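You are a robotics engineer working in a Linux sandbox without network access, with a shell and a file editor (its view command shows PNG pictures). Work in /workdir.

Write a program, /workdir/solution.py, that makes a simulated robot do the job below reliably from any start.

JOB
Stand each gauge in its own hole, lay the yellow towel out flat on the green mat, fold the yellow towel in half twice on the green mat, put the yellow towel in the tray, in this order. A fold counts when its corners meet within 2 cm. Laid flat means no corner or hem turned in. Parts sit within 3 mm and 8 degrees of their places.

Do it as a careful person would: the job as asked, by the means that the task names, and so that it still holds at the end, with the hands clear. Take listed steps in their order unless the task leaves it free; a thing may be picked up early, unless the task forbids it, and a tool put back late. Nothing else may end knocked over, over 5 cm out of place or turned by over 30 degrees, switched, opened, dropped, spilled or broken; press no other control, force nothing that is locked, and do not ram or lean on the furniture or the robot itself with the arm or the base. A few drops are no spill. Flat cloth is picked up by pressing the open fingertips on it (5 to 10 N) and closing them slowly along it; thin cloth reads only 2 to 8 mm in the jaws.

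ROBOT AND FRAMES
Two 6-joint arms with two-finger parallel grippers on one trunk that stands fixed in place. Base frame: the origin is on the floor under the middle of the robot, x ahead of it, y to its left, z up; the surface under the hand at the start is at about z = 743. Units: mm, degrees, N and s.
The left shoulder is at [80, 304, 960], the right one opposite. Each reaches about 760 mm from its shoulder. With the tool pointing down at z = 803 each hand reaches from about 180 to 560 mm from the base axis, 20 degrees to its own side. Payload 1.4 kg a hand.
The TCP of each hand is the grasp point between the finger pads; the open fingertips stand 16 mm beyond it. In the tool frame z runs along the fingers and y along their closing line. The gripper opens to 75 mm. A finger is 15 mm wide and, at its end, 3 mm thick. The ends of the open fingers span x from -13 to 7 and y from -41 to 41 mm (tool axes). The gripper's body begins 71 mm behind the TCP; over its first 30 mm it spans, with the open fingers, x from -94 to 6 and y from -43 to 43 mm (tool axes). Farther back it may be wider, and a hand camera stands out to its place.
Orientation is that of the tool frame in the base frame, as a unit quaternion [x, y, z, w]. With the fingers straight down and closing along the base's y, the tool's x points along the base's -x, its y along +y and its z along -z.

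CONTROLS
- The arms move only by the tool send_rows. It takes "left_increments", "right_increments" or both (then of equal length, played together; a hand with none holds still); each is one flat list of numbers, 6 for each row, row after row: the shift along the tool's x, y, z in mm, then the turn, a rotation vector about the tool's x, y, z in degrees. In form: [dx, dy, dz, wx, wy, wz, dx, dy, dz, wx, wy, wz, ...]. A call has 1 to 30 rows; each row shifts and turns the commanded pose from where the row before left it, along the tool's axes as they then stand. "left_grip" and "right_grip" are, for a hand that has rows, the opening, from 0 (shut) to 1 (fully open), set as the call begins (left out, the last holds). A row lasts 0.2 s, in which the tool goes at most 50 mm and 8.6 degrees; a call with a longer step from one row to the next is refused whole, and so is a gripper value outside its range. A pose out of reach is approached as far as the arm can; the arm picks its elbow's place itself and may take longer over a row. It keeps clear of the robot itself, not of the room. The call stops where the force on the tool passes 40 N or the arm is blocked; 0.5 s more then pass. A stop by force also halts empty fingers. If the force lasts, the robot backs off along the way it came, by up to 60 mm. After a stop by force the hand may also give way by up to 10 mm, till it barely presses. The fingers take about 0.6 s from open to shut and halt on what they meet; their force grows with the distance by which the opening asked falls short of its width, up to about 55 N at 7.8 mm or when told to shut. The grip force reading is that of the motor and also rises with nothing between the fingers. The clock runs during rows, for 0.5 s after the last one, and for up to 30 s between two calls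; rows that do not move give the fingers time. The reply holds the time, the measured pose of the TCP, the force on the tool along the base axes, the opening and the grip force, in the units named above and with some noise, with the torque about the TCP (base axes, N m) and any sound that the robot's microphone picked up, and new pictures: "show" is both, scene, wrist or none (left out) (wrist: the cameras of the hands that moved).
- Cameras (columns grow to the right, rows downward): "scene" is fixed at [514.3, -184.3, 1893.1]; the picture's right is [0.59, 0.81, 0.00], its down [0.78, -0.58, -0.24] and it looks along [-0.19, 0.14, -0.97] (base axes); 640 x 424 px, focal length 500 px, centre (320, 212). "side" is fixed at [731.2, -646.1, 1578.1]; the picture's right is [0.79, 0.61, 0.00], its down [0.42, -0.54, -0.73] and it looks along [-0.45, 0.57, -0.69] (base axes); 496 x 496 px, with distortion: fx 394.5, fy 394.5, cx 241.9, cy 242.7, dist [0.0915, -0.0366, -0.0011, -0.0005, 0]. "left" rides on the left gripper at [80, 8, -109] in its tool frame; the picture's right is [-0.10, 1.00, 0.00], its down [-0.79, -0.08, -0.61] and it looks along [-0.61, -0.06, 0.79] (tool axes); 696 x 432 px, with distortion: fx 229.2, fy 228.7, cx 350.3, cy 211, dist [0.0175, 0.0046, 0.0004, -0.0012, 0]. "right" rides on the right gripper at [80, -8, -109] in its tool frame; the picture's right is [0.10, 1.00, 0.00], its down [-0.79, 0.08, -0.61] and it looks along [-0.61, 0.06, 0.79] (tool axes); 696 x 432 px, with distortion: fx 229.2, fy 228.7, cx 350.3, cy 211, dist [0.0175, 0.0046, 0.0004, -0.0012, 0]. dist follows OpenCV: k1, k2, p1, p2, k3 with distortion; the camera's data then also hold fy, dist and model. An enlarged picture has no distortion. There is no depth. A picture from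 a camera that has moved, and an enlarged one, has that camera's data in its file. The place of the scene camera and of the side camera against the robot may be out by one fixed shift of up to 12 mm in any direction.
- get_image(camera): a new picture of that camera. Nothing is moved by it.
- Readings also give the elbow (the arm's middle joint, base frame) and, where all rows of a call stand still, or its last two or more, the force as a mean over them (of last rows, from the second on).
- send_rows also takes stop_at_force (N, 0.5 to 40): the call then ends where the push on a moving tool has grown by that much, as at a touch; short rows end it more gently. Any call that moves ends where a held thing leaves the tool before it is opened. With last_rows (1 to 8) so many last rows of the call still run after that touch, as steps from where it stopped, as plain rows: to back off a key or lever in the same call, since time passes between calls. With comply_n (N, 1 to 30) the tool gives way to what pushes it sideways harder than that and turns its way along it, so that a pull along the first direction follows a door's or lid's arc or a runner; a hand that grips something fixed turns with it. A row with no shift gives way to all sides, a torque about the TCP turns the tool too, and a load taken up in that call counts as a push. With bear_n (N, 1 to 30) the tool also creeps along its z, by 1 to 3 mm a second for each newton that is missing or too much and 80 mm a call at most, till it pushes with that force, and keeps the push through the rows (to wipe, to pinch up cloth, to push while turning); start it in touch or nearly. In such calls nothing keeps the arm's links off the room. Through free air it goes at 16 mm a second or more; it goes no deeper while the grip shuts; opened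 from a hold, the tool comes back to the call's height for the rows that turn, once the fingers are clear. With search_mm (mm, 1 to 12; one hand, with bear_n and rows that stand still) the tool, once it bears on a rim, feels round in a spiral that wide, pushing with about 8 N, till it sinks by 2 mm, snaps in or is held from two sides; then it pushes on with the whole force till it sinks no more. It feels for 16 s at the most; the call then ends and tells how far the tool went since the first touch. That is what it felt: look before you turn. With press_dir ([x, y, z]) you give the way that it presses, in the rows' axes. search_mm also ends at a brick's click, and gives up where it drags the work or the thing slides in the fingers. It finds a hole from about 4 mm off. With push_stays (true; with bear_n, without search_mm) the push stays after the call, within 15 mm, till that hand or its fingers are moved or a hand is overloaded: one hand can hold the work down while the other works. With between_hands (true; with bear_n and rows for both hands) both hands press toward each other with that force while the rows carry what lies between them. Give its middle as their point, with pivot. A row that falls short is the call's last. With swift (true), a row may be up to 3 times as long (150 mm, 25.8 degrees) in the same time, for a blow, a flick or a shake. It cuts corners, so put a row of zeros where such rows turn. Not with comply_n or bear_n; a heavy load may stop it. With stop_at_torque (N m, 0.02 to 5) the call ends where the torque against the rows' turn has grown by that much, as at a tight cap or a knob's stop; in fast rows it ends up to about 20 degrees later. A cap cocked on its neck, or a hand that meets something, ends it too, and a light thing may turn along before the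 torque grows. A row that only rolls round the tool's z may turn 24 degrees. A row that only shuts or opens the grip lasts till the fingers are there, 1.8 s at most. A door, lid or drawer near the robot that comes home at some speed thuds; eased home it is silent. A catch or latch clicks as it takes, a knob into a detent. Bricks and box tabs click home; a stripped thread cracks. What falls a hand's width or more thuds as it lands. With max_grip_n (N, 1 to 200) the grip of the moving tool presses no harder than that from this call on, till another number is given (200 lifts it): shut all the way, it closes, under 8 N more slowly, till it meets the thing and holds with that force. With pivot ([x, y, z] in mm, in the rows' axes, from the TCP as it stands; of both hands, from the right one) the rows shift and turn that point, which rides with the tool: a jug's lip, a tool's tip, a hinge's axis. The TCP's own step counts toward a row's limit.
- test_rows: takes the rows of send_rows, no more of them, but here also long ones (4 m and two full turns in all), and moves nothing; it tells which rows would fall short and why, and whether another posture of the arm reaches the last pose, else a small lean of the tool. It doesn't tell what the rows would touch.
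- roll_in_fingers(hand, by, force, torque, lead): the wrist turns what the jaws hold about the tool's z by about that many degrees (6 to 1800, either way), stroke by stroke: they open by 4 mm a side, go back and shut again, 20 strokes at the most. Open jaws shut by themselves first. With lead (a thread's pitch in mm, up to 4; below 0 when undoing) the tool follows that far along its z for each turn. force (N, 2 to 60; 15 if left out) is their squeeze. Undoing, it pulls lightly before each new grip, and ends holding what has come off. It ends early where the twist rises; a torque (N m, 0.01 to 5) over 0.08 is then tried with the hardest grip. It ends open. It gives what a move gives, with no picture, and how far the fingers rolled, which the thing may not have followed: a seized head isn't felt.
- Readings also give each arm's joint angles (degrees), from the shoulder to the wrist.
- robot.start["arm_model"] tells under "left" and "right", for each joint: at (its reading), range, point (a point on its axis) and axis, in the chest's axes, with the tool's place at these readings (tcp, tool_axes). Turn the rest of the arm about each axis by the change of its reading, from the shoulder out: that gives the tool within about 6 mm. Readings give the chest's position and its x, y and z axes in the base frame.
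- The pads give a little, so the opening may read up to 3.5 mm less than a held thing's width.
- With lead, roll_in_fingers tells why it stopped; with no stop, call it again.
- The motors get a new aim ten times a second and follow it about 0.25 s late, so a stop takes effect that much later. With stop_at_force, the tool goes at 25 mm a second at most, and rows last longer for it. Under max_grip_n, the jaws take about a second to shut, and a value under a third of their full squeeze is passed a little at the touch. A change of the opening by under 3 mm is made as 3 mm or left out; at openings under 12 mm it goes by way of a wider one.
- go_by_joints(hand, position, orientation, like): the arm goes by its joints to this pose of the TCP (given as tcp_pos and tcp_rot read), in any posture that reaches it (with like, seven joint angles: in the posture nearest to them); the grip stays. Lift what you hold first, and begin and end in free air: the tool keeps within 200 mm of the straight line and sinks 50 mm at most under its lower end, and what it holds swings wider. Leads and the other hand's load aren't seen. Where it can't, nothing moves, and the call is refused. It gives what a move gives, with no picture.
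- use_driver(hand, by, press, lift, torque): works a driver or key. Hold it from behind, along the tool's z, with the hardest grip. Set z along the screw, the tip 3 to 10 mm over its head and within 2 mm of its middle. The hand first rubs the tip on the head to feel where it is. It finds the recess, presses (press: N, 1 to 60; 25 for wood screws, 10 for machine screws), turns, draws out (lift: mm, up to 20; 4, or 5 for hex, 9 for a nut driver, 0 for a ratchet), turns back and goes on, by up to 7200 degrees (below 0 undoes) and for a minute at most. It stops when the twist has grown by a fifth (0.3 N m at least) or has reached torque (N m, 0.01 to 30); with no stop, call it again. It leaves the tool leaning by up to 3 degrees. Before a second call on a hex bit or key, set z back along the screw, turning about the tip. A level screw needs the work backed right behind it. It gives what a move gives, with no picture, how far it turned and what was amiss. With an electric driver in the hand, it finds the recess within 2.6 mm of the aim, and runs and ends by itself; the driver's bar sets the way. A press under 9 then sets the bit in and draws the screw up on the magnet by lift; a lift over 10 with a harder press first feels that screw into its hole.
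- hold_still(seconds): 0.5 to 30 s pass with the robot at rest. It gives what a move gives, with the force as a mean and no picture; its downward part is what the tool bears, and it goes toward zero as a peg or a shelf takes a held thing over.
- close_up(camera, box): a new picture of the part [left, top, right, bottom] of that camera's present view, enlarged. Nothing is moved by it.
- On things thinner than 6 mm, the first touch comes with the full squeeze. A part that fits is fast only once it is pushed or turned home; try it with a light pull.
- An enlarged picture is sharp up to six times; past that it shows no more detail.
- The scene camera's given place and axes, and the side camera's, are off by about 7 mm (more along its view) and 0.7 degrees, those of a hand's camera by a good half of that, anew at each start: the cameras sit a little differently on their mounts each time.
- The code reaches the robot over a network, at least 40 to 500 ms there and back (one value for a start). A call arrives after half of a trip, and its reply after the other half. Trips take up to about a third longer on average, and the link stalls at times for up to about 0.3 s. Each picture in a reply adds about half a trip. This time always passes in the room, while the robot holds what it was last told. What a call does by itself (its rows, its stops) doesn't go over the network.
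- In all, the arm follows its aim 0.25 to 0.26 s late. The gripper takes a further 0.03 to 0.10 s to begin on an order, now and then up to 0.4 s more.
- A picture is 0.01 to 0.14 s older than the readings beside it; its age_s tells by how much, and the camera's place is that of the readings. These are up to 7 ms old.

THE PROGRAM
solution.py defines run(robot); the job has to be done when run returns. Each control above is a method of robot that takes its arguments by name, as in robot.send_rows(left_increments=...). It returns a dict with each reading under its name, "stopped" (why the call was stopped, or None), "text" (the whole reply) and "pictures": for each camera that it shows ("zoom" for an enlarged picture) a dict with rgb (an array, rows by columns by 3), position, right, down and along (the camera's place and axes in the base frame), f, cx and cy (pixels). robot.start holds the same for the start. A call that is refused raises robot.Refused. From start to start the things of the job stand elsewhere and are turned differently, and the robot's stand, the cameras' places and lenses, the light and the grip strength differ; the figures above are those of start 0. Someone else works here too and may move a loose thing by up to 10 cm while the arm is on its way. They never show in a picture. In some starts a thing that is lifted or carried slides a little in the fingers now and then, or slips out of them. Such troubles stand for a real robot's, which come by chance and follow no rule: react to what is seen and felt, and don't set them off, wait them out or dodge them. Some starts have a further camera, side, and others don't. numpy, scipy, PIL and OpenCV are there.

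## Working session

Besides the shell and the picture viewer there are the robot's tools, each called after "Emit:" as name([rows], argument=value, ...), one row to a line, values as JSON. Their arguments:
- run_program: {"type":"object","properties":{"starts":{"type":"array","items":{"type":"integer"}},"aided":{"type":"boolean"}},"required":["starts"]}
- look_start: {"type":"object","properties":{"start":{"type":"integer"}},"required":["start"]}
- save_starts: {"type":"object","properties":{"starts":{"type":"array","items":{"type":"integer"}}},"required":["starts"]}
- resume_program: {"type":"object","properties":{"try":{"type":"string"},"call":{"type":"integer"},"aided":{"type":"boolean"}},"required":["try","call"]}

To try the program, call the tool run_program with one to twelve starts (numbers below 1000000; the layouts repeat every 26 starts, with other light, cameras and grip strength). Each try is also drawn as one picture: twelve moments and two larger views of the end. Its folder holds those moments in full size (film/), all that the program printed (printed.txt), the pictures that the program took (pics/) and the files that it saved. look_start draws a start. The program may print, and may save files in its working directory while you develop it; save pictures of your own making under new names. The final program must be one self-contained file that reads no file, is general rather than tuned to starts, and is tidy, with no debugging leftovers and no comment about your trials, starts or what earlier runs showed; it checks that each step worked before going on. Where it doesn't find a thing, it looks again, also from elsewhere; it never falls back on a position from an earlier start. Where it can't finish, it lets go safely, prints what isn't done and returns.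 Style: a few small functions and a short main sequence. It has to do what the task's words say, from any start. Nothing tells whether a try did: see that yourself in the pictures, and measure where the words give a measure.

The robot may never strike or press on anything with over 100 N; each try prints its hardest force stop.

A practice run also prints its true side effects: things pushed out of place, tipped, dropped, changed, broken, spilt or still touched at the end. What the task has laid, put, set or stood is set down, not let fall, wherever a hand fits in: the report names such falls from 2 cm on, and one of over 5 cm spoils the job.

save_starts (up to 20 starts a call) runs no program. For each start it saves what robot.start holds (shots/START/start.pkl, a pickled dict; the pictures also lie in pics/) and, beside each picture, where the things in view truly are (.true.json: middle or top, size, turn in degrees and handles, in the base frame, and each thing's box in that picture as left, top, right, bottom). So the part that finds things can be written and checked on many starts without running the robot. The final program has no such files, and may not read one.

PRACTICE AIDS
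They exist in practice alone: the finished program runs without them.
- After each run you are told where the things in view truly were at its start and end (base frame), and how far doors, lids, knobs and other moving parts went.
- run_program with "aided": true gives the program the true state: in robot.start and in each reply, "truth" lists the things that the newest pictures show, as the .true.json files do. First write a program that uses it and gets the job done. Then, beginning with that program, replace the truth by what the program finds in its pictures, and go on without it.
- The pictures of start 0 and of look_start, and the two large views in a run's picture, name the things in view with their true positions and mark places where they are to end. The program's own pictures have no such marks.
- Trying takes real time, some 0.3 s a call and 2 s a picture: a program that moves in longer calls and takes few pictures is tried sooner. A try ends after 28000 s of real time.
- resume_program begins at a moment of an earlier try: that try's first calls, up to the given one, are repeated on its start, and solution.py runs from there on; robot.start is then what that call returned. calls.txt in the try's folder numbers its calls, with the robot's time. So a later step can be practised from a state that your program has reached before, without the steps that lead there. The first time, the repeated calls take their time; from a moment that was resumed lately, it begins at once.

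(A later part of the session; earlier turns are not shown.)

```bash
cd /workdir; ls; wc -l src/*; cat build.sh; cat src/a_core.py
```

```text
__pycache__
bl.pkl
build.sh
cal.pkl
cam.py
kin.py
last.py
lib.py
mont.py
mv.py
mv2.py
pics
poses.pkl
runs
shots
show.py
solution.py
src
src_ctx3
start0
state
t1.py
t10.py
t11.py
t12.py
t13.py
t14.py
t15.py
t16.py
t17.py
t18.py
t19.py
t2.py
t20.py
t21.py
t22.py
t23.py
t24.py
t25.py
t26.py
t27.py
t28.py
t3.py
t4.py
t5.py
t6.py
t7.py
t8.py
t9.py
tab.py
v
  437 src/a_core.py
  132 src/b_calib.py
    7 src/c_plan.py
  155 src/d_see.py
   71 src/dev.py
  390 src/e_gauges.py
   25 src/x1.py
   56 src/x2.py
   18 src/x3.py
   55 src/x4.py
   31 src/x5.py
    7 src/x6.py
   24 src/y0.py
   59 src/y1.py
  104 src/y2.py
   21 src/y3.py
   32 src/z1.py
   14 src/z2.py
    6 src/z3.py
   15 src/z4.py
 1659 total
#!/bin/bash
cd /workdir/src; cat "$@" > ../solution.py; python3 -m py_compile ../solution.py
import cv2
import numpy as np
from scipy import ndimage
from scipy.optimize import least_squares, linear_sum_assignment
from scipy.spatial.transform import Rotation

TABLE_Z, MAT_Z, MAT_HALF = 740.0, 743.0, 260.0
UP = np.array([0.0, 0.0, 1.0])


class Failed(Exception):
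    """A step could not be done."""


# ---------------------------------------------------------------- geometry

def rot(x=0.0, y=0.0, z=0.0):
    return cv2.Rodrigues(np.radians([x, y, z]).astype(float))[0]


def rotvec(R):
    """Rotation vector in degrees, exact for tiny turns too."""
    v = np.array([R[2, 1] - R[1, 2], R[0, 2] - R[2, 0], R[1, 0] - R[0, 1]]) / 2
    if np.trace(R) > 2.99:
        return np.degrees(v * (1 + v @ v / 6))
    return np.degrees(cv2.Rodrigues(R)[0].ravel())


def frame(p=(0, 0, 0), R=None):
    T = np.eye(4)
    T[:3, 3] = p
    T[:3, :3] = np.eye(3) if R is None else R
    return T


def twist(x):
    return frame(x[:3], rot(*x[3:6]))


def flat(x, y, yaw, z=0.0):
    return frame((x, y, z), rot(z=yaw))


def inv(T):
    return frame(-T[:3, :3].T @ T[:3, 3], T[:3, :3].T)


def apply(T, points):
    return np.asarray(points, float) @ T[:3, :3].T + T[:3, 3]


def shifted(T, by):
    return frame(T[:3, 3] + by, T[:3, :3])


def blend(A, B, t):
    turn = rot(*(t * rotvec(A[:3, :3].T @ B[:3, :3])))
    return frame(A[:3, 3] + t * (B[:3, 3] - A[:3, 3]), A[:3, :3] @ turn)


def unit(v):
    return v / (np.linalg.norm(v, axis=-1, keepdims=True) + 1e-12)


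def dist(a, b):
    return np.linalg.norm(np.subtract(a, b), axis=-1)


def heading(v):
    return np.degrees(np.arctan2(v[1], v[0]))


def toward(angle):
    return np.array([np.cos(np.radians(angle)), np.sin(np.radians(angle))])


def wrap(angle):
    return (angle + 180) % 360 - 180


def tool(p, yaw=0.0, tilt=0.0):
    """Tool pose with level jaws, the fingers leaning by tilt from straight down toward yaw."""
    return frame(p, rot(z=yaw) @ rot(y=-tilt) @ np.diag([-1.0, 1.0, -1.0]))


# ---------------------------------------------------------------- cameras

class View:
    """A picture with the pose of its camera."""

    def __init__(self, pic):
        self.rgb = pic["rgb"]
        u, _, vt = np.linalg.svd(np.array([pic["right"], pic["down"], pic["along"]]).T)
        self.pose = self.read = frame(pic["position"], u @ vt)
        self.f = pic["f"]
        self.K = np.array([[self.f, 0, pic["cx"]], [0, pic.get("fy", self.f), pic["cy"]], [0, 0, 1.0]])
        self.dist = np.array(pic.get("dist", np.zeros(5)), float)

    @property
    def eye(self):
        return self.pose[:3, 3]

    def pixels(self, points, pose=None):
        p = apply(inv(self.pose if pose is None else pose), points)
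        x, y = p[..., 0] / np.maximum(p[..., 2], 1), p[..., 1] / np.maximum(p[..., 2], 1)
        k1, k2, p1, p2, k3 = self.dist
        r = np.minimum(x * x + y * y, 6.0)
        g = 1 + r * (k1 + r * (k2 + r * k3))
        u, v = x * g + 2 * p1 * x * y + p2 * (r + 2 * x * x), y * g + p1 * (r + 2 * y * y) + 2 * p2 * x * y
        return np.stack([self.f * u + self.K[0, 2] - 0.5, self.K[1, 1] * v + self.K[1, 2] - 0.5], -1)

    def rays(self, pixels):
        """Unit rays in the camera's own axes."""
        n = cv2.undistortPoints(np.asarray(pixels, float).reshape(-1, 1, 2) + 0.5, self.K, self.dist).reshape(-1, 2)
        return unit(np.c_[n, np.ones(len(n))])

    def on_level(self, pixels, z):
        d = self.rays(pixels) @ self.pose[:3, :3].T
        return self.eye + d * ((z - self.eye[2]) / np.minimum(d[:, 2], -1e-3))[:, None]

    def shows(self, pixels, margin=0):
        size = np.array(self.rgb.shape[1::-1])
        return ((pixels >= margin) & (pixels <= size - 1 - margin)).all(-1)

    def from_above(self, image, centre, half, z, step):
        """The image laid onto a level plane: columns along x, rows along y."""
        g = np.arange(-half, half, step)
        x, y = np.meshgrid(g + centre[0], g + centre[1])
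        m = self.pixels(np.dstack([x, y, np.full_like(x, z)])).astype(np.float32)
        return cv2.remap(image, m[..., 0], m[..., 1], cv2.INTER_LINEAR)


def sample(image, pixels):
    return ndimage.map_coordinates(image, [pixels[..., 1], pixels[..., 0]], order=1, mode="nearest")


class Colours:
    """Masks of the things' colours in a picture."""

    def __init__(self, rgb, blur=0.8):
        r, g, b = cv2.GaussianBlur(rgb.astype(np.float32), (0, 0), blur).transpose(2, 0, 1)
        self.light = (r + g + b) / 3
        total = r + g + b + 15
        self.greenness, self.warmth = (g - (r + b) / 2) / total, (r - b) / total
        self.redness, self.yellowness = (r - g) / total, (g - b) / total
        self.green = (self.greenness > 0.04) & (self.redness < -0.04)
        self.red = (self.redness > 0.22) & (self.yellowness < 0.08)
        self.yellow = (self.yellowness > 0.17) & (self.redness > 0)
        self.oak = (self.warmth > 0.06) & (self.yellowness > 0.015) & (self.redness > 0) & ~self.red & ~self.yellow


def blobs(mask, least):
    """The connected parts of a mask, the largest first."""
    _, labels, stats, _ = cv2.connectedComponentsWithStats(mask.astype(np.uint8))
    order = 1 + np.argsort(-stats[1:, cv2.CC_STAT_AREA])
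    return [labels == i for i in order if stats[i, cv2.CC_STAT_AREA] >= least]


def outline(mask):
    contours, _ = cv2.findContours(mask.astype(np.uint8), cv2.RETR_EXTERNAL, cv2.CHAIN_APPROX_NONE)
    return max(contours, key=cv2.contourArea)[:, 0].astype(float)


def find_edges(field, pixels, normals, reach):
    """Where the field falls most steeply along each normal: the pixels, and by how much it falls."""
    s = np.arange(-reach - 1, reach + 1.01, 0.25)
    values = sample(field, pixels[:, None] + s[:, None] * normals[:, None])
    fall = values[:, :-8] - values[:, 8:]
    near = np.abs(np.arange(fall.shape[1]) - fall.argmax(1)[:, None]) < 7
    weight = np.clip(fall - 0.6 * fall.max(1, keepdims=True), 0, None) * near
    return pixels + normals * (weight @ s[4:-4] / (weight.sum(1) + 1e-9))[:, None], fall.max(1)


# ---------------------------------------------------------------- arms

SHOULDER_OUT, UPPER_ARM, FOREARM, WRIST_DROP, ELBOW_STRAIGHT = 20.0, 264.0, 252.3, 74.0, 13.76
WRIST_IN_TOOL = np.array([-44.0, 0.0, -166.3])
JOINT_LOW = np.array([-140.0, -80.0, 20.0, -86.0, -86.0, -116.0])
JOINT_HIGH = np.array([140.0, 115.0, 170.0, 86.0, 86.0, 116.0])
PLAY = np.array([0.165, 0, 0, 0, 0, 0])  # degrees by which a joint trails its motor
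SOFTNESS = np.array([0.72, 0.72, 0.72, 5.7, 5.7, 5.7])  # degrees for each N m
BEAM = (flat(50, 0, 0), (112, 432), 0, 885)
# Balls (x, y, z, radius) in the tool frame that cover the fingers, the gripper's body, the wrist and the camera.
HAND = np.array([(x, side * y, z, r) for side in (1, -1) for x, y, z, r in (
    (-3, 14, 8, 9), (-5, 16, -10, 11), (-10, 20, -35, 16), (-15, 30, -75, 22), (-65, 25, -90, 30))]
    + [(-44, 0, -130, 40), (-44, 0, -166, 45), (30, 4, -109, 10), (55, 6, -109, 8), (80, 8, -109, 17)], float)


def clearance(T, things, balls=HAND):
    """The least gap between the hand and the things, each an upright rounded box: (place, half size, radius, top)."""
    centres, gaps = apply(T, balls[:, :3]), []
    for place, half, radius, top in things:
        out = np.linalg.norm(np.maximum(np.abs(apply(inv(place), centres)[:, :2]) - half, 0), axis=1) - radius
        gaps.append(np.hypot(np.maximum(out, 0), np.maximum(centres[:, 2] - top, 0)))
    return (np.array(gaps) - balls[:, 3]).min()


class Arm:
    """Kinematics of one arm. Its errors: six joint offsets, a shift of its base, and the seat of its camera."""

    def __init__(self, name, start):
        self.name = name
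        self.side = 1 if name == "left" else -1
        points = np.add(start["arm_model"][name]["point"], start["chest position"])
        self.base = np.r_[points[0, :2], points[1, 2]]
        self.errors, self.command, self.held, self.load, self.sag = np.zeros(15), None, None, 0.0, np.zeros(6)
        self.usual, self.lately, self.run, self.q = np.zeros((2, 6)), np.zeros((2, 6)), np.zeros(6), np.zeros(6)
        self.read(start)
        self.mount = inv(self.forward(self.motors)) @ View(start["pictures"][name]).read

    def read(self, reply):
        turn = Rotation.from_quat(reply[self.name + "_tcp_rot"]).as_matrix()
        self.follow(frame(reply[self.name + "_tcp_pos"], turn))
        self.width, self.angles = reply[self.name + "_width"], list(reply[self.name + "_joint angles"])

    def follow(self, T):
        """Takes in the tool's pose as the motors tell it."""
        self.motors = self.solve(T)
        self.q = np.clip(self.q, self.motors - PLAY, self.motors + PLAY)

    def forward(self, q):
        a, b, c = np.radians([q[1], q[1] + q[2] - ELBOW_STRAIGHT, q[1] + q[2] + q[3] - 180])
        out = SHOULDER_OUT + UPPER_ARM * np.sin(a) + FOREARM * np.sin(b) - WRIST_DROP * np.sin(c)
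        up = UPPER_ARM * np.cos(a) + FOREARM * np.cos(b) - WRIST_DROP * np.cos(c)
        R = rot(z=q[0]) @ rot(y=np.degrees(c)) @ rot(x=q[4]) @ rot(z=q[5]) @ np.diag([-1.0, 1.0, -1.0])
        return frame(self.base + np.r_[out * toward(q[0]), up] - R @ WRIST_IN_TOOL, R)

    def solve(self, T):
        wrist = apply(T, WRIST_IN_TOOL) - self.base
        M = rot(z=-heading(wrist)) @ T[:3, :3] @ np.diag([-1.0, 1.0, -1.0])
        pitch = np.arctan2(M[0, 2], M[2, 2])
        out = np.hypot(*wrist[:2]) - SHOULDER_OUT + WRIST_DROP * np.sin(pitch)
        up = wrist[2] + WRIST_DROP * np.cos(pitch)
        cosine = (out ** 2 + up ** 2 - UPPER_ARM ** 2 - FOREARM ** 2) / (2 * UPPER_ARM * FOREARM)
        bend = np.arccos(np.clip(cosine, -1, 1))
        lift = np.arctan2(out, up) - np.arctan2(FOREARM * np.sin(bend), UPPER_ARM + FOREARM * np.cos(bend))
        q = np.degrees([0, lift, bend, pitch - lift - bend, -np.arcsin(np.clip(M[1, 2], -1, 1)),
                        np.arctan2(M[1, 0], M[1, 1])])
        return q + [heading(wrist), 0, ELBOW_STRAIGHT - 100 * max(cosine - 1, 0), 180 - ELBOW_STRAIGHT, 0, 0]

    def true_pose(self, q, errors):
        return shifted(self.forward(q + errors[:6]), errors[6:9])

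    def true_camera(self, q, errors):
        return self.true_pose(q, errors) @ self.mount @ twist(errors[9:])

    @property
    def pose(self):
        return self.true_pose(self.q, self.errors)

    @property
    def at(self):
        return self.pose[:3, 3]

    def joints(self, T):
        return self.solve(shifted(T, -self.errors[6:9])) - self.errors[:6]

    def margin(self, *poses):
        """Degrees left to the nearest joint limit."""
        q = np.array([self.joints(T) for T in poses])
        return min((q - JOINT_LOW).min(), (JOINT_HIGH - q).min())

    def upright(self, p, yaw, least=0):
        """The pose at p with the least tilt that the arm takes with ease."""
        poses = [tool(p, yaw, tilt) for tilt in range(least, 95, 5)]
        return max(poses, key=lambda T: min(self.margin(T), 4))

    def bearing(self, p):
        return heading(np.subtract(p[:2], self.base[:2]))

    def lead(self, q, way):
        """Degrees by which each joint's aim has to lie ahead of it to move it that way (1 or -1)."""
        out = dist(apply(self.forward(q), WRIST_IN_TOOL)[:2], self.base[:2]) / 500
        friction = np.array([0.42, 0.1 + 1.8 * out, 0.95, 1.25, 1.15, 0.8])
        return way * (friction + PLAY) - [0, 0.25, 0.2, 0.15, 0, 0] + np.where(way > 0, *(self.usual + self.lately))

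    def aims(self, path):
        """Joint aims that make the joints follow the path in spite of their friction and the load."""
        aims, last, lead = [self.command], self.q, np.clip(self.command - self.sag - self.q, -4, 4)
        for q in np.clip(path, JOINT_LOW, JOINT_HIGH):
            way, share = np.where(q > last, 1, -1), np.minimum(np.abs(q - last) / 0.1, 1)
            self.lately = self.lately * np.exp(-np.abs(q - last) / 3)
            self.run = np.where(way * self.run > 0, self.run, self.run * (1 - share)) + q - last
            lead = lead + share * (self.lead(q, way) - lead)
            levers = np.degrees([self.forward(q + turn)[2, 3] - self.forward(q)[2, 3] for turn in np.eye(6)]) / 1000
            self.sag = SOFTNESS * levers * self.load
            aims.append(q + lead + self.sag)
            last = q
        self.command, self.q = aims[-1], last - self.run
        return aims

    def learn(self, before):
        """After a free move, the joints that moved show how much lead they take."""
        way = np.where(self.run > 0, 1, -1)
        more = np.clip(self.command - self.sag - self.q - self.lead(self.q, way), -0.8, 0.8)
        sure = ((np.abs(self.q - before) > 0.15) | (more * way > 0)) & (np.abs(self.run) > 0.1)
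        sure = np.array([way > 0, way < 0]) & sure
        self.lately = self.lately + sure * more
        lasting = 0.15 * sure * self.lately
        self.usual, self.lately = self.usual + lasting, self.lately - lasting


def steps_between(A, B, mm, degrees):
    return max(dist(A[:3, 3], B[:3, 3]) / mm, np.linalg.norm(rotvec(A[:3, :3].T @ B[:3, :3])) / degrees)


def eased(path):
    """The path from its second point on, slowing down at the end."""
    return path[1:-1] + [path[-1] + share * (path[-2] - path[-1]) for share in (0.4, 0.1, 0)]


def row(A, B):
    step = inv(A) @ B
    return [float(v) for v in np.r_[step[:3, 3], rotvec(step[:3, :3])]]


class Rig:
    """The robot: two arms, their cameras and the fixed cameras."""

    def __init__(self, robot):
        self.robot = robot
        self.left, self.right = self.arms = [Arm(name, robot.start) for name in ("left", "right")]
        self.plain = {name: View(pic) for name, pic in robot.start["pictures"].items()}
        self.fixed = {name: view.read for name, view in self.plain.items() if name in ("scene", "side")}
        self.mat = None

    def call(self, control, **arguments):
        reply = getattr(self.robot, control)(**arguments)
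        for arm in self.arms:
            arm.read(reply)
        return reply

    def camera(self, name):
        arm = self.left if name == "left" else self.right
        return self.fixed[name] if name in self.fixed else arm.true_camera(arm.q, arm.errors)

    def look(self, camera, around=None, margin=8):
        """A picture; with points given, enlarged to the part that shows them."""
        if around is None:
            view = View(self.robot.get_image(camera=camera)["pictures"][camera])
        else:
            pixels = self.plain[camera].pixels(around, self.camera(camera))
            size = np.array(self.plain[camera].rgb.shape[1::-1])
            middle = np.clip((pixels.min(0) + pixels.max(0)) / 2, 0, size)
            half = np.maximum((pixels.max(0) - pixels.min(0)) / 2 + margin, size / 12)
            box = np.r_[np.maximum(middle - half, 0), np.minimum(middle + half, size)]
            view = View(self.robot.close_up(camera=camera, box=[int(v) for v in box])["pictures"]["zoom"])
        for arm in self.arms:
            if arm.name == camera:
                arm.follow(view.read @ inv(arm.mount))
                view.q = arm.q
        view.pose = self.camera(camera)
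        return view

    def take_command(self, arm):
        """Aims the arm at where it stands, so that the pose which the rows start from is known."""
        T, arm.command = arm.forward(arm.q + arm.sag), arm.q + arm.sag
        try:
            self.call("go_by_joints", hand=arm.name, position=T[:3, 3].tolist(), like=arm.angles,
                      orientation=Rotation.from_matrix(T[:3, :3]).as_quat().tolist())
        except self.robot.Refused as e:
            DEBUG('refused', e)

    def play(self, paths, grips=None, rest=2, pressing=False, **options):
        """Runs joint paths of equal length, one point a row."""
        for arm in paths:
            if arm.command is None:
                self.take_command(arm)
        if rest:
            paths = {arm: eased([arm.q] + path) for arm, path in paths.items()}
        before = {arm: arm.q for arm in paths}
        aims = {arm: arm.aims(path) for arm, path in paths.items()}
        rows = {arm: [] for arm in paths}
        for k in range(len(next(iter(paths.values())))):
            ends = {arm: (arm.forward(q[k]), arm.forward(q[k + 1])) for arm, q in aims.items()}
            n = 1 + int(max(steps_between(A, B, 49, 8.4) for A, B in ends.values()))
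            for arm, (A, B) in ends.items():
                rows[arm] += [row(blend(A, B, i / n), blend(A, B, (i + 1) / n)) for i in range(n)]
        for arm in paths:
            rows[arm] += [[0.0] * 6] * rest
        for arm, width in (grips or {}).items():
            options[arm.name + "_grip"] = float(np.clip(width / 75, 0, 1))
        for k in range(0, len(next(iter(rows.values()))), 30):
            part = {arm.name + "_increments": sum(r[k:k + 30], []) for arm, r in rows.items()}
            stopped = self.call("send_rows", **part, **options)["stopped"]
            if stopped:
                for arm in paths:
                    arm.command = None
                raise Failed(stopped)
        for arm, path in paths.items():
            DEBUG_MOVE(arm, paths[arm], rest, pressing)
            if rest and not pressing:
                if np.abs(arm.q - np.clip(path[-1], JOINT_LOW, JOINT_HIGH)).max() < 2.5:
                    arm.learn(before[arm])
                else:
                    DEBUG('astray', arm.name, path[-1], arm.q - path[-1])
                    arm.command = None

    def move(self, routes, speed=200.0, wiggle=0.0, **options):
        """Takes each hand straight from pose to pose of its route, all in step, swaying sideways by wiggle mm."""
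        paths, last = {arm: [] for arm in routes}, {arm: arm.pose for arm in routes}
        for k in range(len(next(iter(routes.values())))):
            n = 1 + int(max(steps_between(last[arm], r[k], speed / 5, speed / 28) for arm, r in routes.items()))
            for arm, route in routes.items():
                paths[arm] += [arm.joints(blend(last[arm], route[k], (i + 1) / n)) for i in range(n)]
                last[arm] = route[k]
        for arm, path in paths.items():
            for k, q in enumerate(path[:-1]):
                q[0] += (-1) ** (k // 2) * np.degrees(wiggle / dist(arm.at[:2], arm.base[:2]))
        self.play(paths, **options)

    def swing(self, goals, degrees=7.0, **options):
        """Takes the hands to their goals by turning each joint evenly, without dipping or nearing the robot's beam."""
        turns = {arm: arm.joints(T) - arm.q for arm, T in goals.items()}
        shares = np.linspace(0, 1, 2 + int(np.abs(list(turns.values())).max() / degrees))[1:]
        paths = {arm: [] for arm in goals}
        for arm, goal in goals.items():
            gap = min(30, clearance(arm.pose, [BEAM]), clearance(goal, [BEAM]))
            for t in shares:
                T = arm.true_pose(arm.q + t * turns[arm], arm.errors)
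                dip = (1 - t) * arm.at[2] + t * goal[2, 3] - T[2, 3]
                lifts = [shifted(T, (max(dip, 0) + lift) * UP) for lift in range(0, 100, 10)]
                paths[arm].append(arm.joints(next((T for T in lifts if clearance(T, [BEAM]) > gap - 1), lifts[-1])))
        self.play(paths, **options)

    def settle(self, goals, within=1.5, tries=3):
        """Takes out what is left of the hands' errors after a move."""
        for _ in range(tries):
            off = {arm: [T] for arm, T in goals.items() if steps_between(arm.pose, T, within, within * 0.7) > 1}
            if off:
                self.move(off, 60, rest=1)

    def grip(self, widths, rows=4, **options):
        """Sets the jaws while the hands stand still."""
        still = {arm.name + "_increments": [0.0] * 6 * rows for arm in widths}
        grips = {arm.name + "_grip": float(np.clip(w / 75, 0, 1)) for arm, w in widths.items() if w is not None}
        return self.call("send_rows", **still, **grips, **options)
```

```bash
cd /workdir; cat src/b_calib.py src/c_plan.py src/d_see.py
```

```text
# ---------------------------------------------------------------- calibration

FINGERTIPS = np.array([[5.0, 39.8, 15.3], [5.0, -39.8, 15.3]])
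USUAL_ERRORS = np.array([0.5, 0.5, 0.5, 2.5, 2, 2, 15, 15, 15, 3, 3, 4, 0.25, 0.25, 0.25])
STATIONS = ((400, 210, 960, -35, 15), (520, 160, 910, -35, 35), (440, 240, 930, -95, 5), (340, 170, 950, -75, 0),
            (300, 230, 980, 10, 0))


def mat_border(view):
    """Rays to the points where the mat's green meets the bare table."""
    c = Colours(view.rgb)
    parts = blobs(c.green, 400)
    if not parts:
        return np.zeros((0, 3))
    green = np.any(parts, axis=0)
    smooth = cv2.GaussianBlur(green.astype(np.float32), (0, 0), 2.5)
    points = np.argwhere(green & ~ndimage.binary_erosion(green))[::3, ::-1].astype(float)
    normals = -unit(np.stack([sample(g, points) for g in np.gradient(smooth)[::-1]], -1))
    points, _ = find_edges(c.greenness, points, normals, 2)
    beyond = points + 5 * normals
    bare = (sample(c.light, beyond) > 0.9 * sample(c.light, points - 5 * normals)) & (sample(c.warmth, beyond) < 0.04)
    return view.rays(points[bare & view.shows(beyond, 3)])


def border_errors(rays, camera, mat):
    """By what angle, in thousandths, each ray passes the edge of the mat nearest to it."""
    T = inv(flat(*mat)) @ camera
    eye, rays = T[:3, 3], rays @ T[:3, :3].T
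    hits = eye + rays * ((MAT_Z - eye[2]) / np.minimum(rays[:, 2], -1e-3))[:, None]
    out = np.eye(3)[np.abs(hits[:, :2]).argmax(1)] * np.sign(hits)
    edge = out * MAT_HALF + np.where(out @ eye > MAT_HALF, TABLE_Z, MAT_Z)[:, None] * UP
    return 1000 * (unit(np.cross(edge - eye, np.cross(UP, out))) * rays).sum(1)


def robust_fit(errors, x, scales):
    for scale in scales:
        x = least_squares(errors, x, loss="cauchy", f_scale=scale, max_nfev=15).x
    return x


def rough_mat(view):
    parts = blobs(Colours(view.rgb).green, 300)
    if not parts:
        raise Failed("the green mat is not in view")
    points = np.vstack([view.on_level(outline(part), MAT_Z)[:, :2] for part in parts])
    points = points[dist(points, np.median(points, axis=0)) < 3 * MAT_HALF]
    (x, y), _, angle = cv2.minAreaRect(points.astype(np.float32))
    return np.array([x, y, (angle + 45) % 90 - 45])


def cameras_over_mat(views, mat):
    """From the mat's edges, for each view of one camera: its pose in the mat's frame, and the weights of its parts."""
    def errors_of(view):
        rays = mat_border(view)
        return lambda x: np.r_[border_errors(rays, view.read @ twist(x), mat), x[:3] / 30, x[3:] / 6]

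    fits = [errors_of(view) for view in views]
    usual = np.median([robust_fit(errors, np.zeros(6), (100, 30)) for errors in fits], axis=0)
    for view, errors in zip(views, fits):
        fit = least_squares(errors, robust_fit(errors, usual, (25, 8)), loss="cauchy", f_scale=1.5)
        spread = 2 * np.linalg.inv(fit.jac.T @ fit.jac) + np.diag([1, 1, 1, 0.04, 0.04, 0.04])
        sound = len(fit.fun) > 60 and np.mean(np.abs(fit.fun) < 3) > 0.8 and dist(fit.x[:3], usual[:3]) < 25
        yield inv(flat(*mat)) @ view.read @ twist(fit.x), np.linalg.cholesky(np.linalg.inv(spread)).T * sound


def fingertip_pixels(views, mount):
    """The ends of the open fingers: they alone stay dark in all the pictures of a hand's camera."""
    light = np.max([Colours(view.rgb, 0.5).light for view in views], axis=0)
    tips = []
    for u, v in views[0].pixels(FINGERTIPS, mount).astype(int):
        patch = cv2.resize(light[v - 24:v + 30, u - 22:u + 22], None, fx=4, fy=4, interpolation=cv2.INTER_CUBIC)
        dark = patch < (np.percentile(patch, 5) + np.percentile(patch[:100], 12)) / 2
        points = np.argwhere(blobs(dark, 1)[0])[:, ::-1]
        top = points[:, 1].min()
        tips.append((np.array([points[points[:, 1] < top + 8, 0].mean(), top]) - 1.5) / 4 + [u - 22, v - 24])
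    return np.array(tips)


def fit_arms(arms, views, mat):
    """The errors of both arms and the place of the mat that best explain what the hand cameras saw."""
    seen = {arm: [(view.q, *found) for view, found in zip(views[arm], cameras_over_mat(views[arm], mat))]
            for arm in arms}
    tips = {arm: fingertip_pixels(views[arm], arm.mount) for arm in arms}

    def arm_errors(arm, x, mat):
        each = []
        for q, pose, weights in seen[arm]:
            off = inv(flat(*mat) @ pose) @ arm.true_camera(q, x)
            each.append(weights @ np.r_[off[:3, 3], rotvec(off[:3, :3])])
        fingers = views[arm][0].pixels(FINGERTIPS, arm.mount @ twist(x[9:])) - tips[arm]
        ahead = tool(np.r_[arm.base[:2] + [330, 0], 850])
        drift = arm.true_pose(arm.solve(ahead), x)[:3, 3] - ahead[:3, 3]
        return np.r_[np.concatenate(each), fingers.ravel() / 0.4, drift / 5, x / USUAL_ERRORS]

    def errors(x):
        return np.concatenate([arm_errors(arm, x[15 * k:15 * k + 15], x[30:]) for k, arm in enumerate(arms)])

    x = robust_fit(errors, np.r_[np.zeros(30), mat], (50, 10, 2))
    DEBUG('calib', x[30:], np.sqrt(np.mean(errors(x) ** 2)), *[sum(w.any() for _, _, w in seen[a]) for a in arms])
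    if min(sum(weights.any() for _, _, weights in seen[arm]) for arm in arms) < 3:
        raise Failed("the hand cameras can't make out the edges of the mat")
    return x[:30].reshape(2, 15), x[30:]


def calibrate(rig):
    """Finds the mat, and from views of its edges how the arms and cameras truly stand."""
    mat = rough_mat(rig.plain["scene"])
    views = {arm: [] for arm in rig.arms}
    for x, y, z, yaw, tilt in STATIONS:
        rig.swing({arm: tool((x, mat[1] + arm.side * y, z), arm.side * yaw, tilt) for arm in rig.arms},
                  rest=4, grips=dict.fromkeys(rig.arms, 75))
        for arm in rig.arms:
            views[arm].append(rig.look(arm.name))
    (rig.left.errors, rig.right.errors), rig.mat = fit_arms(rig.arms, views, mat)
    rig.swing({arm: parked(arm) for arm in rig.arms})
    for camera in rig.fixed:
        view = rig.look(camera)
        rays = mat_border(view)

        def errors(x):
            return np.r_[border_errors(rays, view.read @ twist(x), rig.mat), x[:3] / 8, x[3:] / 0.6]

        x = robust_fit(errors, np.zeros(6), (40, 10, 2))
        rig.fixed[camera] = view.read @ twist(x)
        if np.median(np.abs(errors(x))) > 0.5: DEBUG(camera, x, np.median(np.abs(errors(x))), len(rays))


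def parked(arm):
    """A pose that leaves the table free to be seen."""
    return tool((170, arm.side * 540, 1000), arm.side * 65, 5)


# ---------------------------------------------------------------- the block and the gauges

HOLES = {40: (-48, 25), 36: (2, 25), 32: (50, 25), 28: (-58, -24), 24: (-17, -24), 20: (22, -24), 16: (59, -24)}
BLOCK_HALF, BLOCK_TOP, HOLE_DEPTH = np.array([80.0, 53.0]), 770.0, 18.0
GAUGE_HEIGHT, STEEL_HEIGHT, HANDLE_RADIUS, GRIP_HEIGHT = 62.0, 23.0, 7.5, 52.0


def circle(radius, z, centre=(0, 0)):
    return np.c_[centre + radius * toward(np.arange(0, 360, 12)).T, np.full(30, z)]


def column(p, radius, low, high):
    return np.vstack([circle(radius, z, p[:2]) for z in (low, high)])


def rectangle(half, z):
    return np.c_[np.multiply(half, [(-1, -1), (-1, 1), (1, 1), (1, -1)]), np.full(4, z)]


def edge_points(loop, step):
    """Points along a closed loop, each with the loop's direction there."""
    edges = [(a, b, 1 + int(dist(a, b) / step)) for a, b in zip(loop, np.roll(loop, -1, axis=0))]
    return np.array([np.r_[a + (b - a) * (k + 0.5) / n, unit(b - a)] for a, b, n in edges for k in range(n)])


BLOCK = np.vstack([rectangle(BLOCK_HALF, 0), rectangle(BLOCK_HALF, TABLE_Z - BLOCK_TOP)])
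RIMS = np.vstack([edge_points(circle(size / 2 + 0.55, 0, at), 3) for size, at in HOLES.items()])
HANDLE = np.vstack([circle(HANDLE_RADIUS, 28), circle(HANDLE_RADIUS, 61), circle(HANDLE_RADIUS - 1, GAUGE_HEIGHT)])
NECK = column((0, 0), 5, STEEL_HEIGHT, 30)


def silhouette(view, T, points):
    """The corners of a convex body's outline in this view, in order."""
    return points[cv2.convexHull(view.pixels(apply(T, points)).astype(np.float32), returnPoints=False).ravel()]


def covered(view, bodies):
    """The mask of where these convex bodies appear."""
    mask = np.zeros(view.rgb.shape[:2], np.uint8)
    for points in bodies:
        if (apply(inv(view.pose), points)[:, 2] > 5).all():
            cv2.fillConvexPoly(mask, np.int32(view.pixels(silhouette(view, frame(), points))), 1)
    return mask > 0


def handle_body(G):
    return apply(G, column((0, 0), HANDLE_RADIUS + 2.5, STEEL_HEIGHT - 3, GAUGE_HEIGHT + 3))


def steel_body(G, size):
    return apply(G, column((0, 0), size / 2 + 2.5, 0 if G[2, 3] > BLOCK_TOP - 9 else 15, STEEL_HEIGHT + 2))


def block_edges(view, T):
    return np.vstack([edge_points(silhouette(view, T, BLOCK), 4), RIMS])


def handle_edges(view, T):
    """The outline of a gauge's red handle and neck, as seen in this view."""
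    loops = [silhouette(view, T, part) for part in (HANDLE, NECK)]
    edges = []
    for loop, other in zip(loops, loops[::-1]):
        own, other = edge_points(loop, 1.5), view.pixels(apply(T, other)).astype(np.float32)
        edges += [edge for edge, pixel in zip(own, view.pixels(apply(T, own[:, :3])))
                  if cv2.pointPolygonTest(other, tuple(pixel), False) < 0]
    return np.array(edges)


def fit_edges(view, field, T, edges_of, freedom, reaches, pivot=np.zeros(3)):
    """Moves a model till its edges lie where the field falls. Gives its pose and the share of edges that agree.

    The freedom is how far it may shift, how far it may turn about the pivot, and how far the edges may be blurred."""
    def pose(x):
        return T @ frame(pivot) @ twist(x) @ frame(-pivot)

    def errors(x):
        off = ((view.pixels(apply(pose(x), edges[good, :3])) - found[good]) * normals[good]).sum(1)
        off = (off - x[6] * scale) / max(0.15 * reach * scale, 0.3)
        return np.r_[np.sign(off) * np.sqrt(np.log1p(off ** 2) / 2), x / freedom]

    x, scale = np.zeros(7), view.f / dist(view.eye, apply(T, pivot))
    for reach in reaches:
        edges = edges_of(view, pose(x))
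        pixels = view.pixels(apply(pose(x), edges[:, :3]))
        normals = unit(view.pixels(apply(pose(x), edges[:, :3] + 0.1 * edges[:, 3:])) - pixels)[:, ::-1] * [1, -1]
        found, fall = find_edges(field, pixels, normals, max(reach * scale, 1.5))
        shown = view.shows(pixels, 3) & np.isfinite(fall)
        good = shown & (fall > 0.07)
        x = least_squares(errors, x, max_nfev=12, x_scale=freedom).x
    return pose(x), np.sum(np.abs(errors(x)[:-7]) < 0.9) / max(shown.sum(), 0.25 * len(edges))


def oak_field(view, around, hiding=()):
    """About 1 on the block's top, less in its holes and beside it, and unknown behind what hides it."""
    r, g, b = cv2.GaussianBlur(view.rgb.astype(np.float32), (0, 0), 0.8).transpose(2, 0, 1)
    field = np.clip(np.minimum(r - b, 3 * (g - b)), 0, None) * (g - b < 0.25 * (r + g + b))
    near = view.from_above(field * Colours(view.rgb).oak, around, 130, BLOCK_TOP, 3)
    return np.where(covered(view, hiding), np.nan, field / (np.percentile(near[near > 5], 75) if (near > 5).any() else 255))


def fit_block(view, T, hiding=()):
    return fit_edges(view, oak_field(view, T[:2, 3], hiding), T, block_edges, (1, 1, 1, 0.2, 0.2, 0.5, 0.05), (4, 2, 1))


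def search_block(view, around, reach, yaws, hiding=()):
    """Tries the pattern of the block's top at every place within reach, then fits the best."""
    field = oak_field(view, around, hiding)
    top = view.from_above(np.nan_to_num(np.clip(field, 0.45, 1.1) - 0.7).astype(np.float32), around, reach + 110, BLOCK_TOP, 2)
    grid = np.dstack(np.meshgrid(*[np.arange(-110, 110, 2)] * 2))
    pattern = (np.abs(grid) < BLOCK_HALF).all(-1).astype(np.float32)
    for size, at in HOLES.items():
        pattern[dist(grid, at) < size / 2] = -0.5
    pattern -= cv2.GaussianBlur(pattern, (0, 0), 3.5)
    options = []
    for yaw in yaws:
        turned = cv2.warpAffine(pattern, cv2.getRotationMatrix2D((55, 55), -float(yaw), 1), (110, 110))
        _, score, _, at = cv2.minMaxLoc(cv2.matchTemplate(top, turned, cv2.TM_CCORR))
        options.append((score, *(around[:2] + np.multiply(at, 2) - reach), yaw))
    best = flat(*max(options)[1:], BLOCK_TOP)
    return fit_edges(view, field, best, block_edges, (5, 5, 3, 0.3, 0.3, 3, 0.05), (8, 5, 3, 1.5, 1))


def red_field(view, hiding=()):
    r, g, b = cv2.GaussianBlur(view.rgb.astype(np.float32), (0, 0), 0.6).transpose(2, 0, 1)
    return np.where(covered(view, hiding), np.nan, np.clip((r - 1.35 * g) / (r + g + b + 30) / 0.2, 0, 1))


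def fit_gauge(view, guesses, freedom, hiding=()):
    """Fits the red handle, from the guess that suits the picture best."""
    def redness(T, points):
        return np.nan_to_num(sample(field, view.pixels(apply(T, points))), nan=0.4).mean()

    field = red_field(view, hiding)
    inside = np.vstack([circle(5, z)[::5] for z in (31, 40, 50, 59)])
    around = np.vstack([circle(5, 67)[::5], circle(14, 34)[::3], circle(14, 56)[::3], circle(3, 17)[::5]])
    T = max(guesses, key=lambda T: 2 * redness(T, inside) - redness(T, around))
    return fit_edges(view, field, T, handle_edges, np.r_[freedom, 0.01, 0.4], (4, 2, 1, 0.7), GRIP_HEIGHT * UP)


# The strokes of the digits: points on a grid that is 6 wide and 9 high.
DIGITS = {"0": "30 11 03 06 18 39 58 66 63 51 30", "1": "02 30 39 09 69", "2": "02 11 30 51 62 54 17 09 69",
          "3": "02 11 30 51 62 53 34 55 67 58 39 18 07", "4": "59 50 40 06 07 67",
          "6": "51 30 11 03 06 18 39 58 66 54 34 05", "8": "34 13 02 11 30 51 62 53 15 07 18 39 58 67 55 34"}


def label(size):
    """The number on a gauge's top, five pixels to the millimetre."""
    image = np.zeros((350, 480), np.float32)
    for left, digit in zip((74, 278), str(size)):
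        points = np.array([[int(c) for c in point] for point in DIGITS[digit].split()])
        cv2.polylines(image, [np.int32(points * (21.5, 23) + (left, 72))], False, 1, 44)
    return cv2.GaussianBlur(cv2.resize(image, (48, 35), interpolation=cv2.INTER_AREA), (0, 0), 0.9)


def read_number(view, G):
    """How well each size matches the number on this gauge."""
    grid = np.dstack(np.meshgrid(np.arange(-7, 7, 0.2), np.arange(6, -6, -0.2), GAUGE_HEIGHT))
    green, labels = view.rgb[..., 1].astype(np.float32), [label(size) for size in HOLES]
    tops = [sample(green, view.pixels(apply(G @ flat(0, 0, yaw), grid))) for yaw in range(0, 360, 6)]
    return np.array([max(cv2.matchTemplate(top, label, cv2.TM_CCOEFF_NORMED).max() for top in tops) for label in labels])
```

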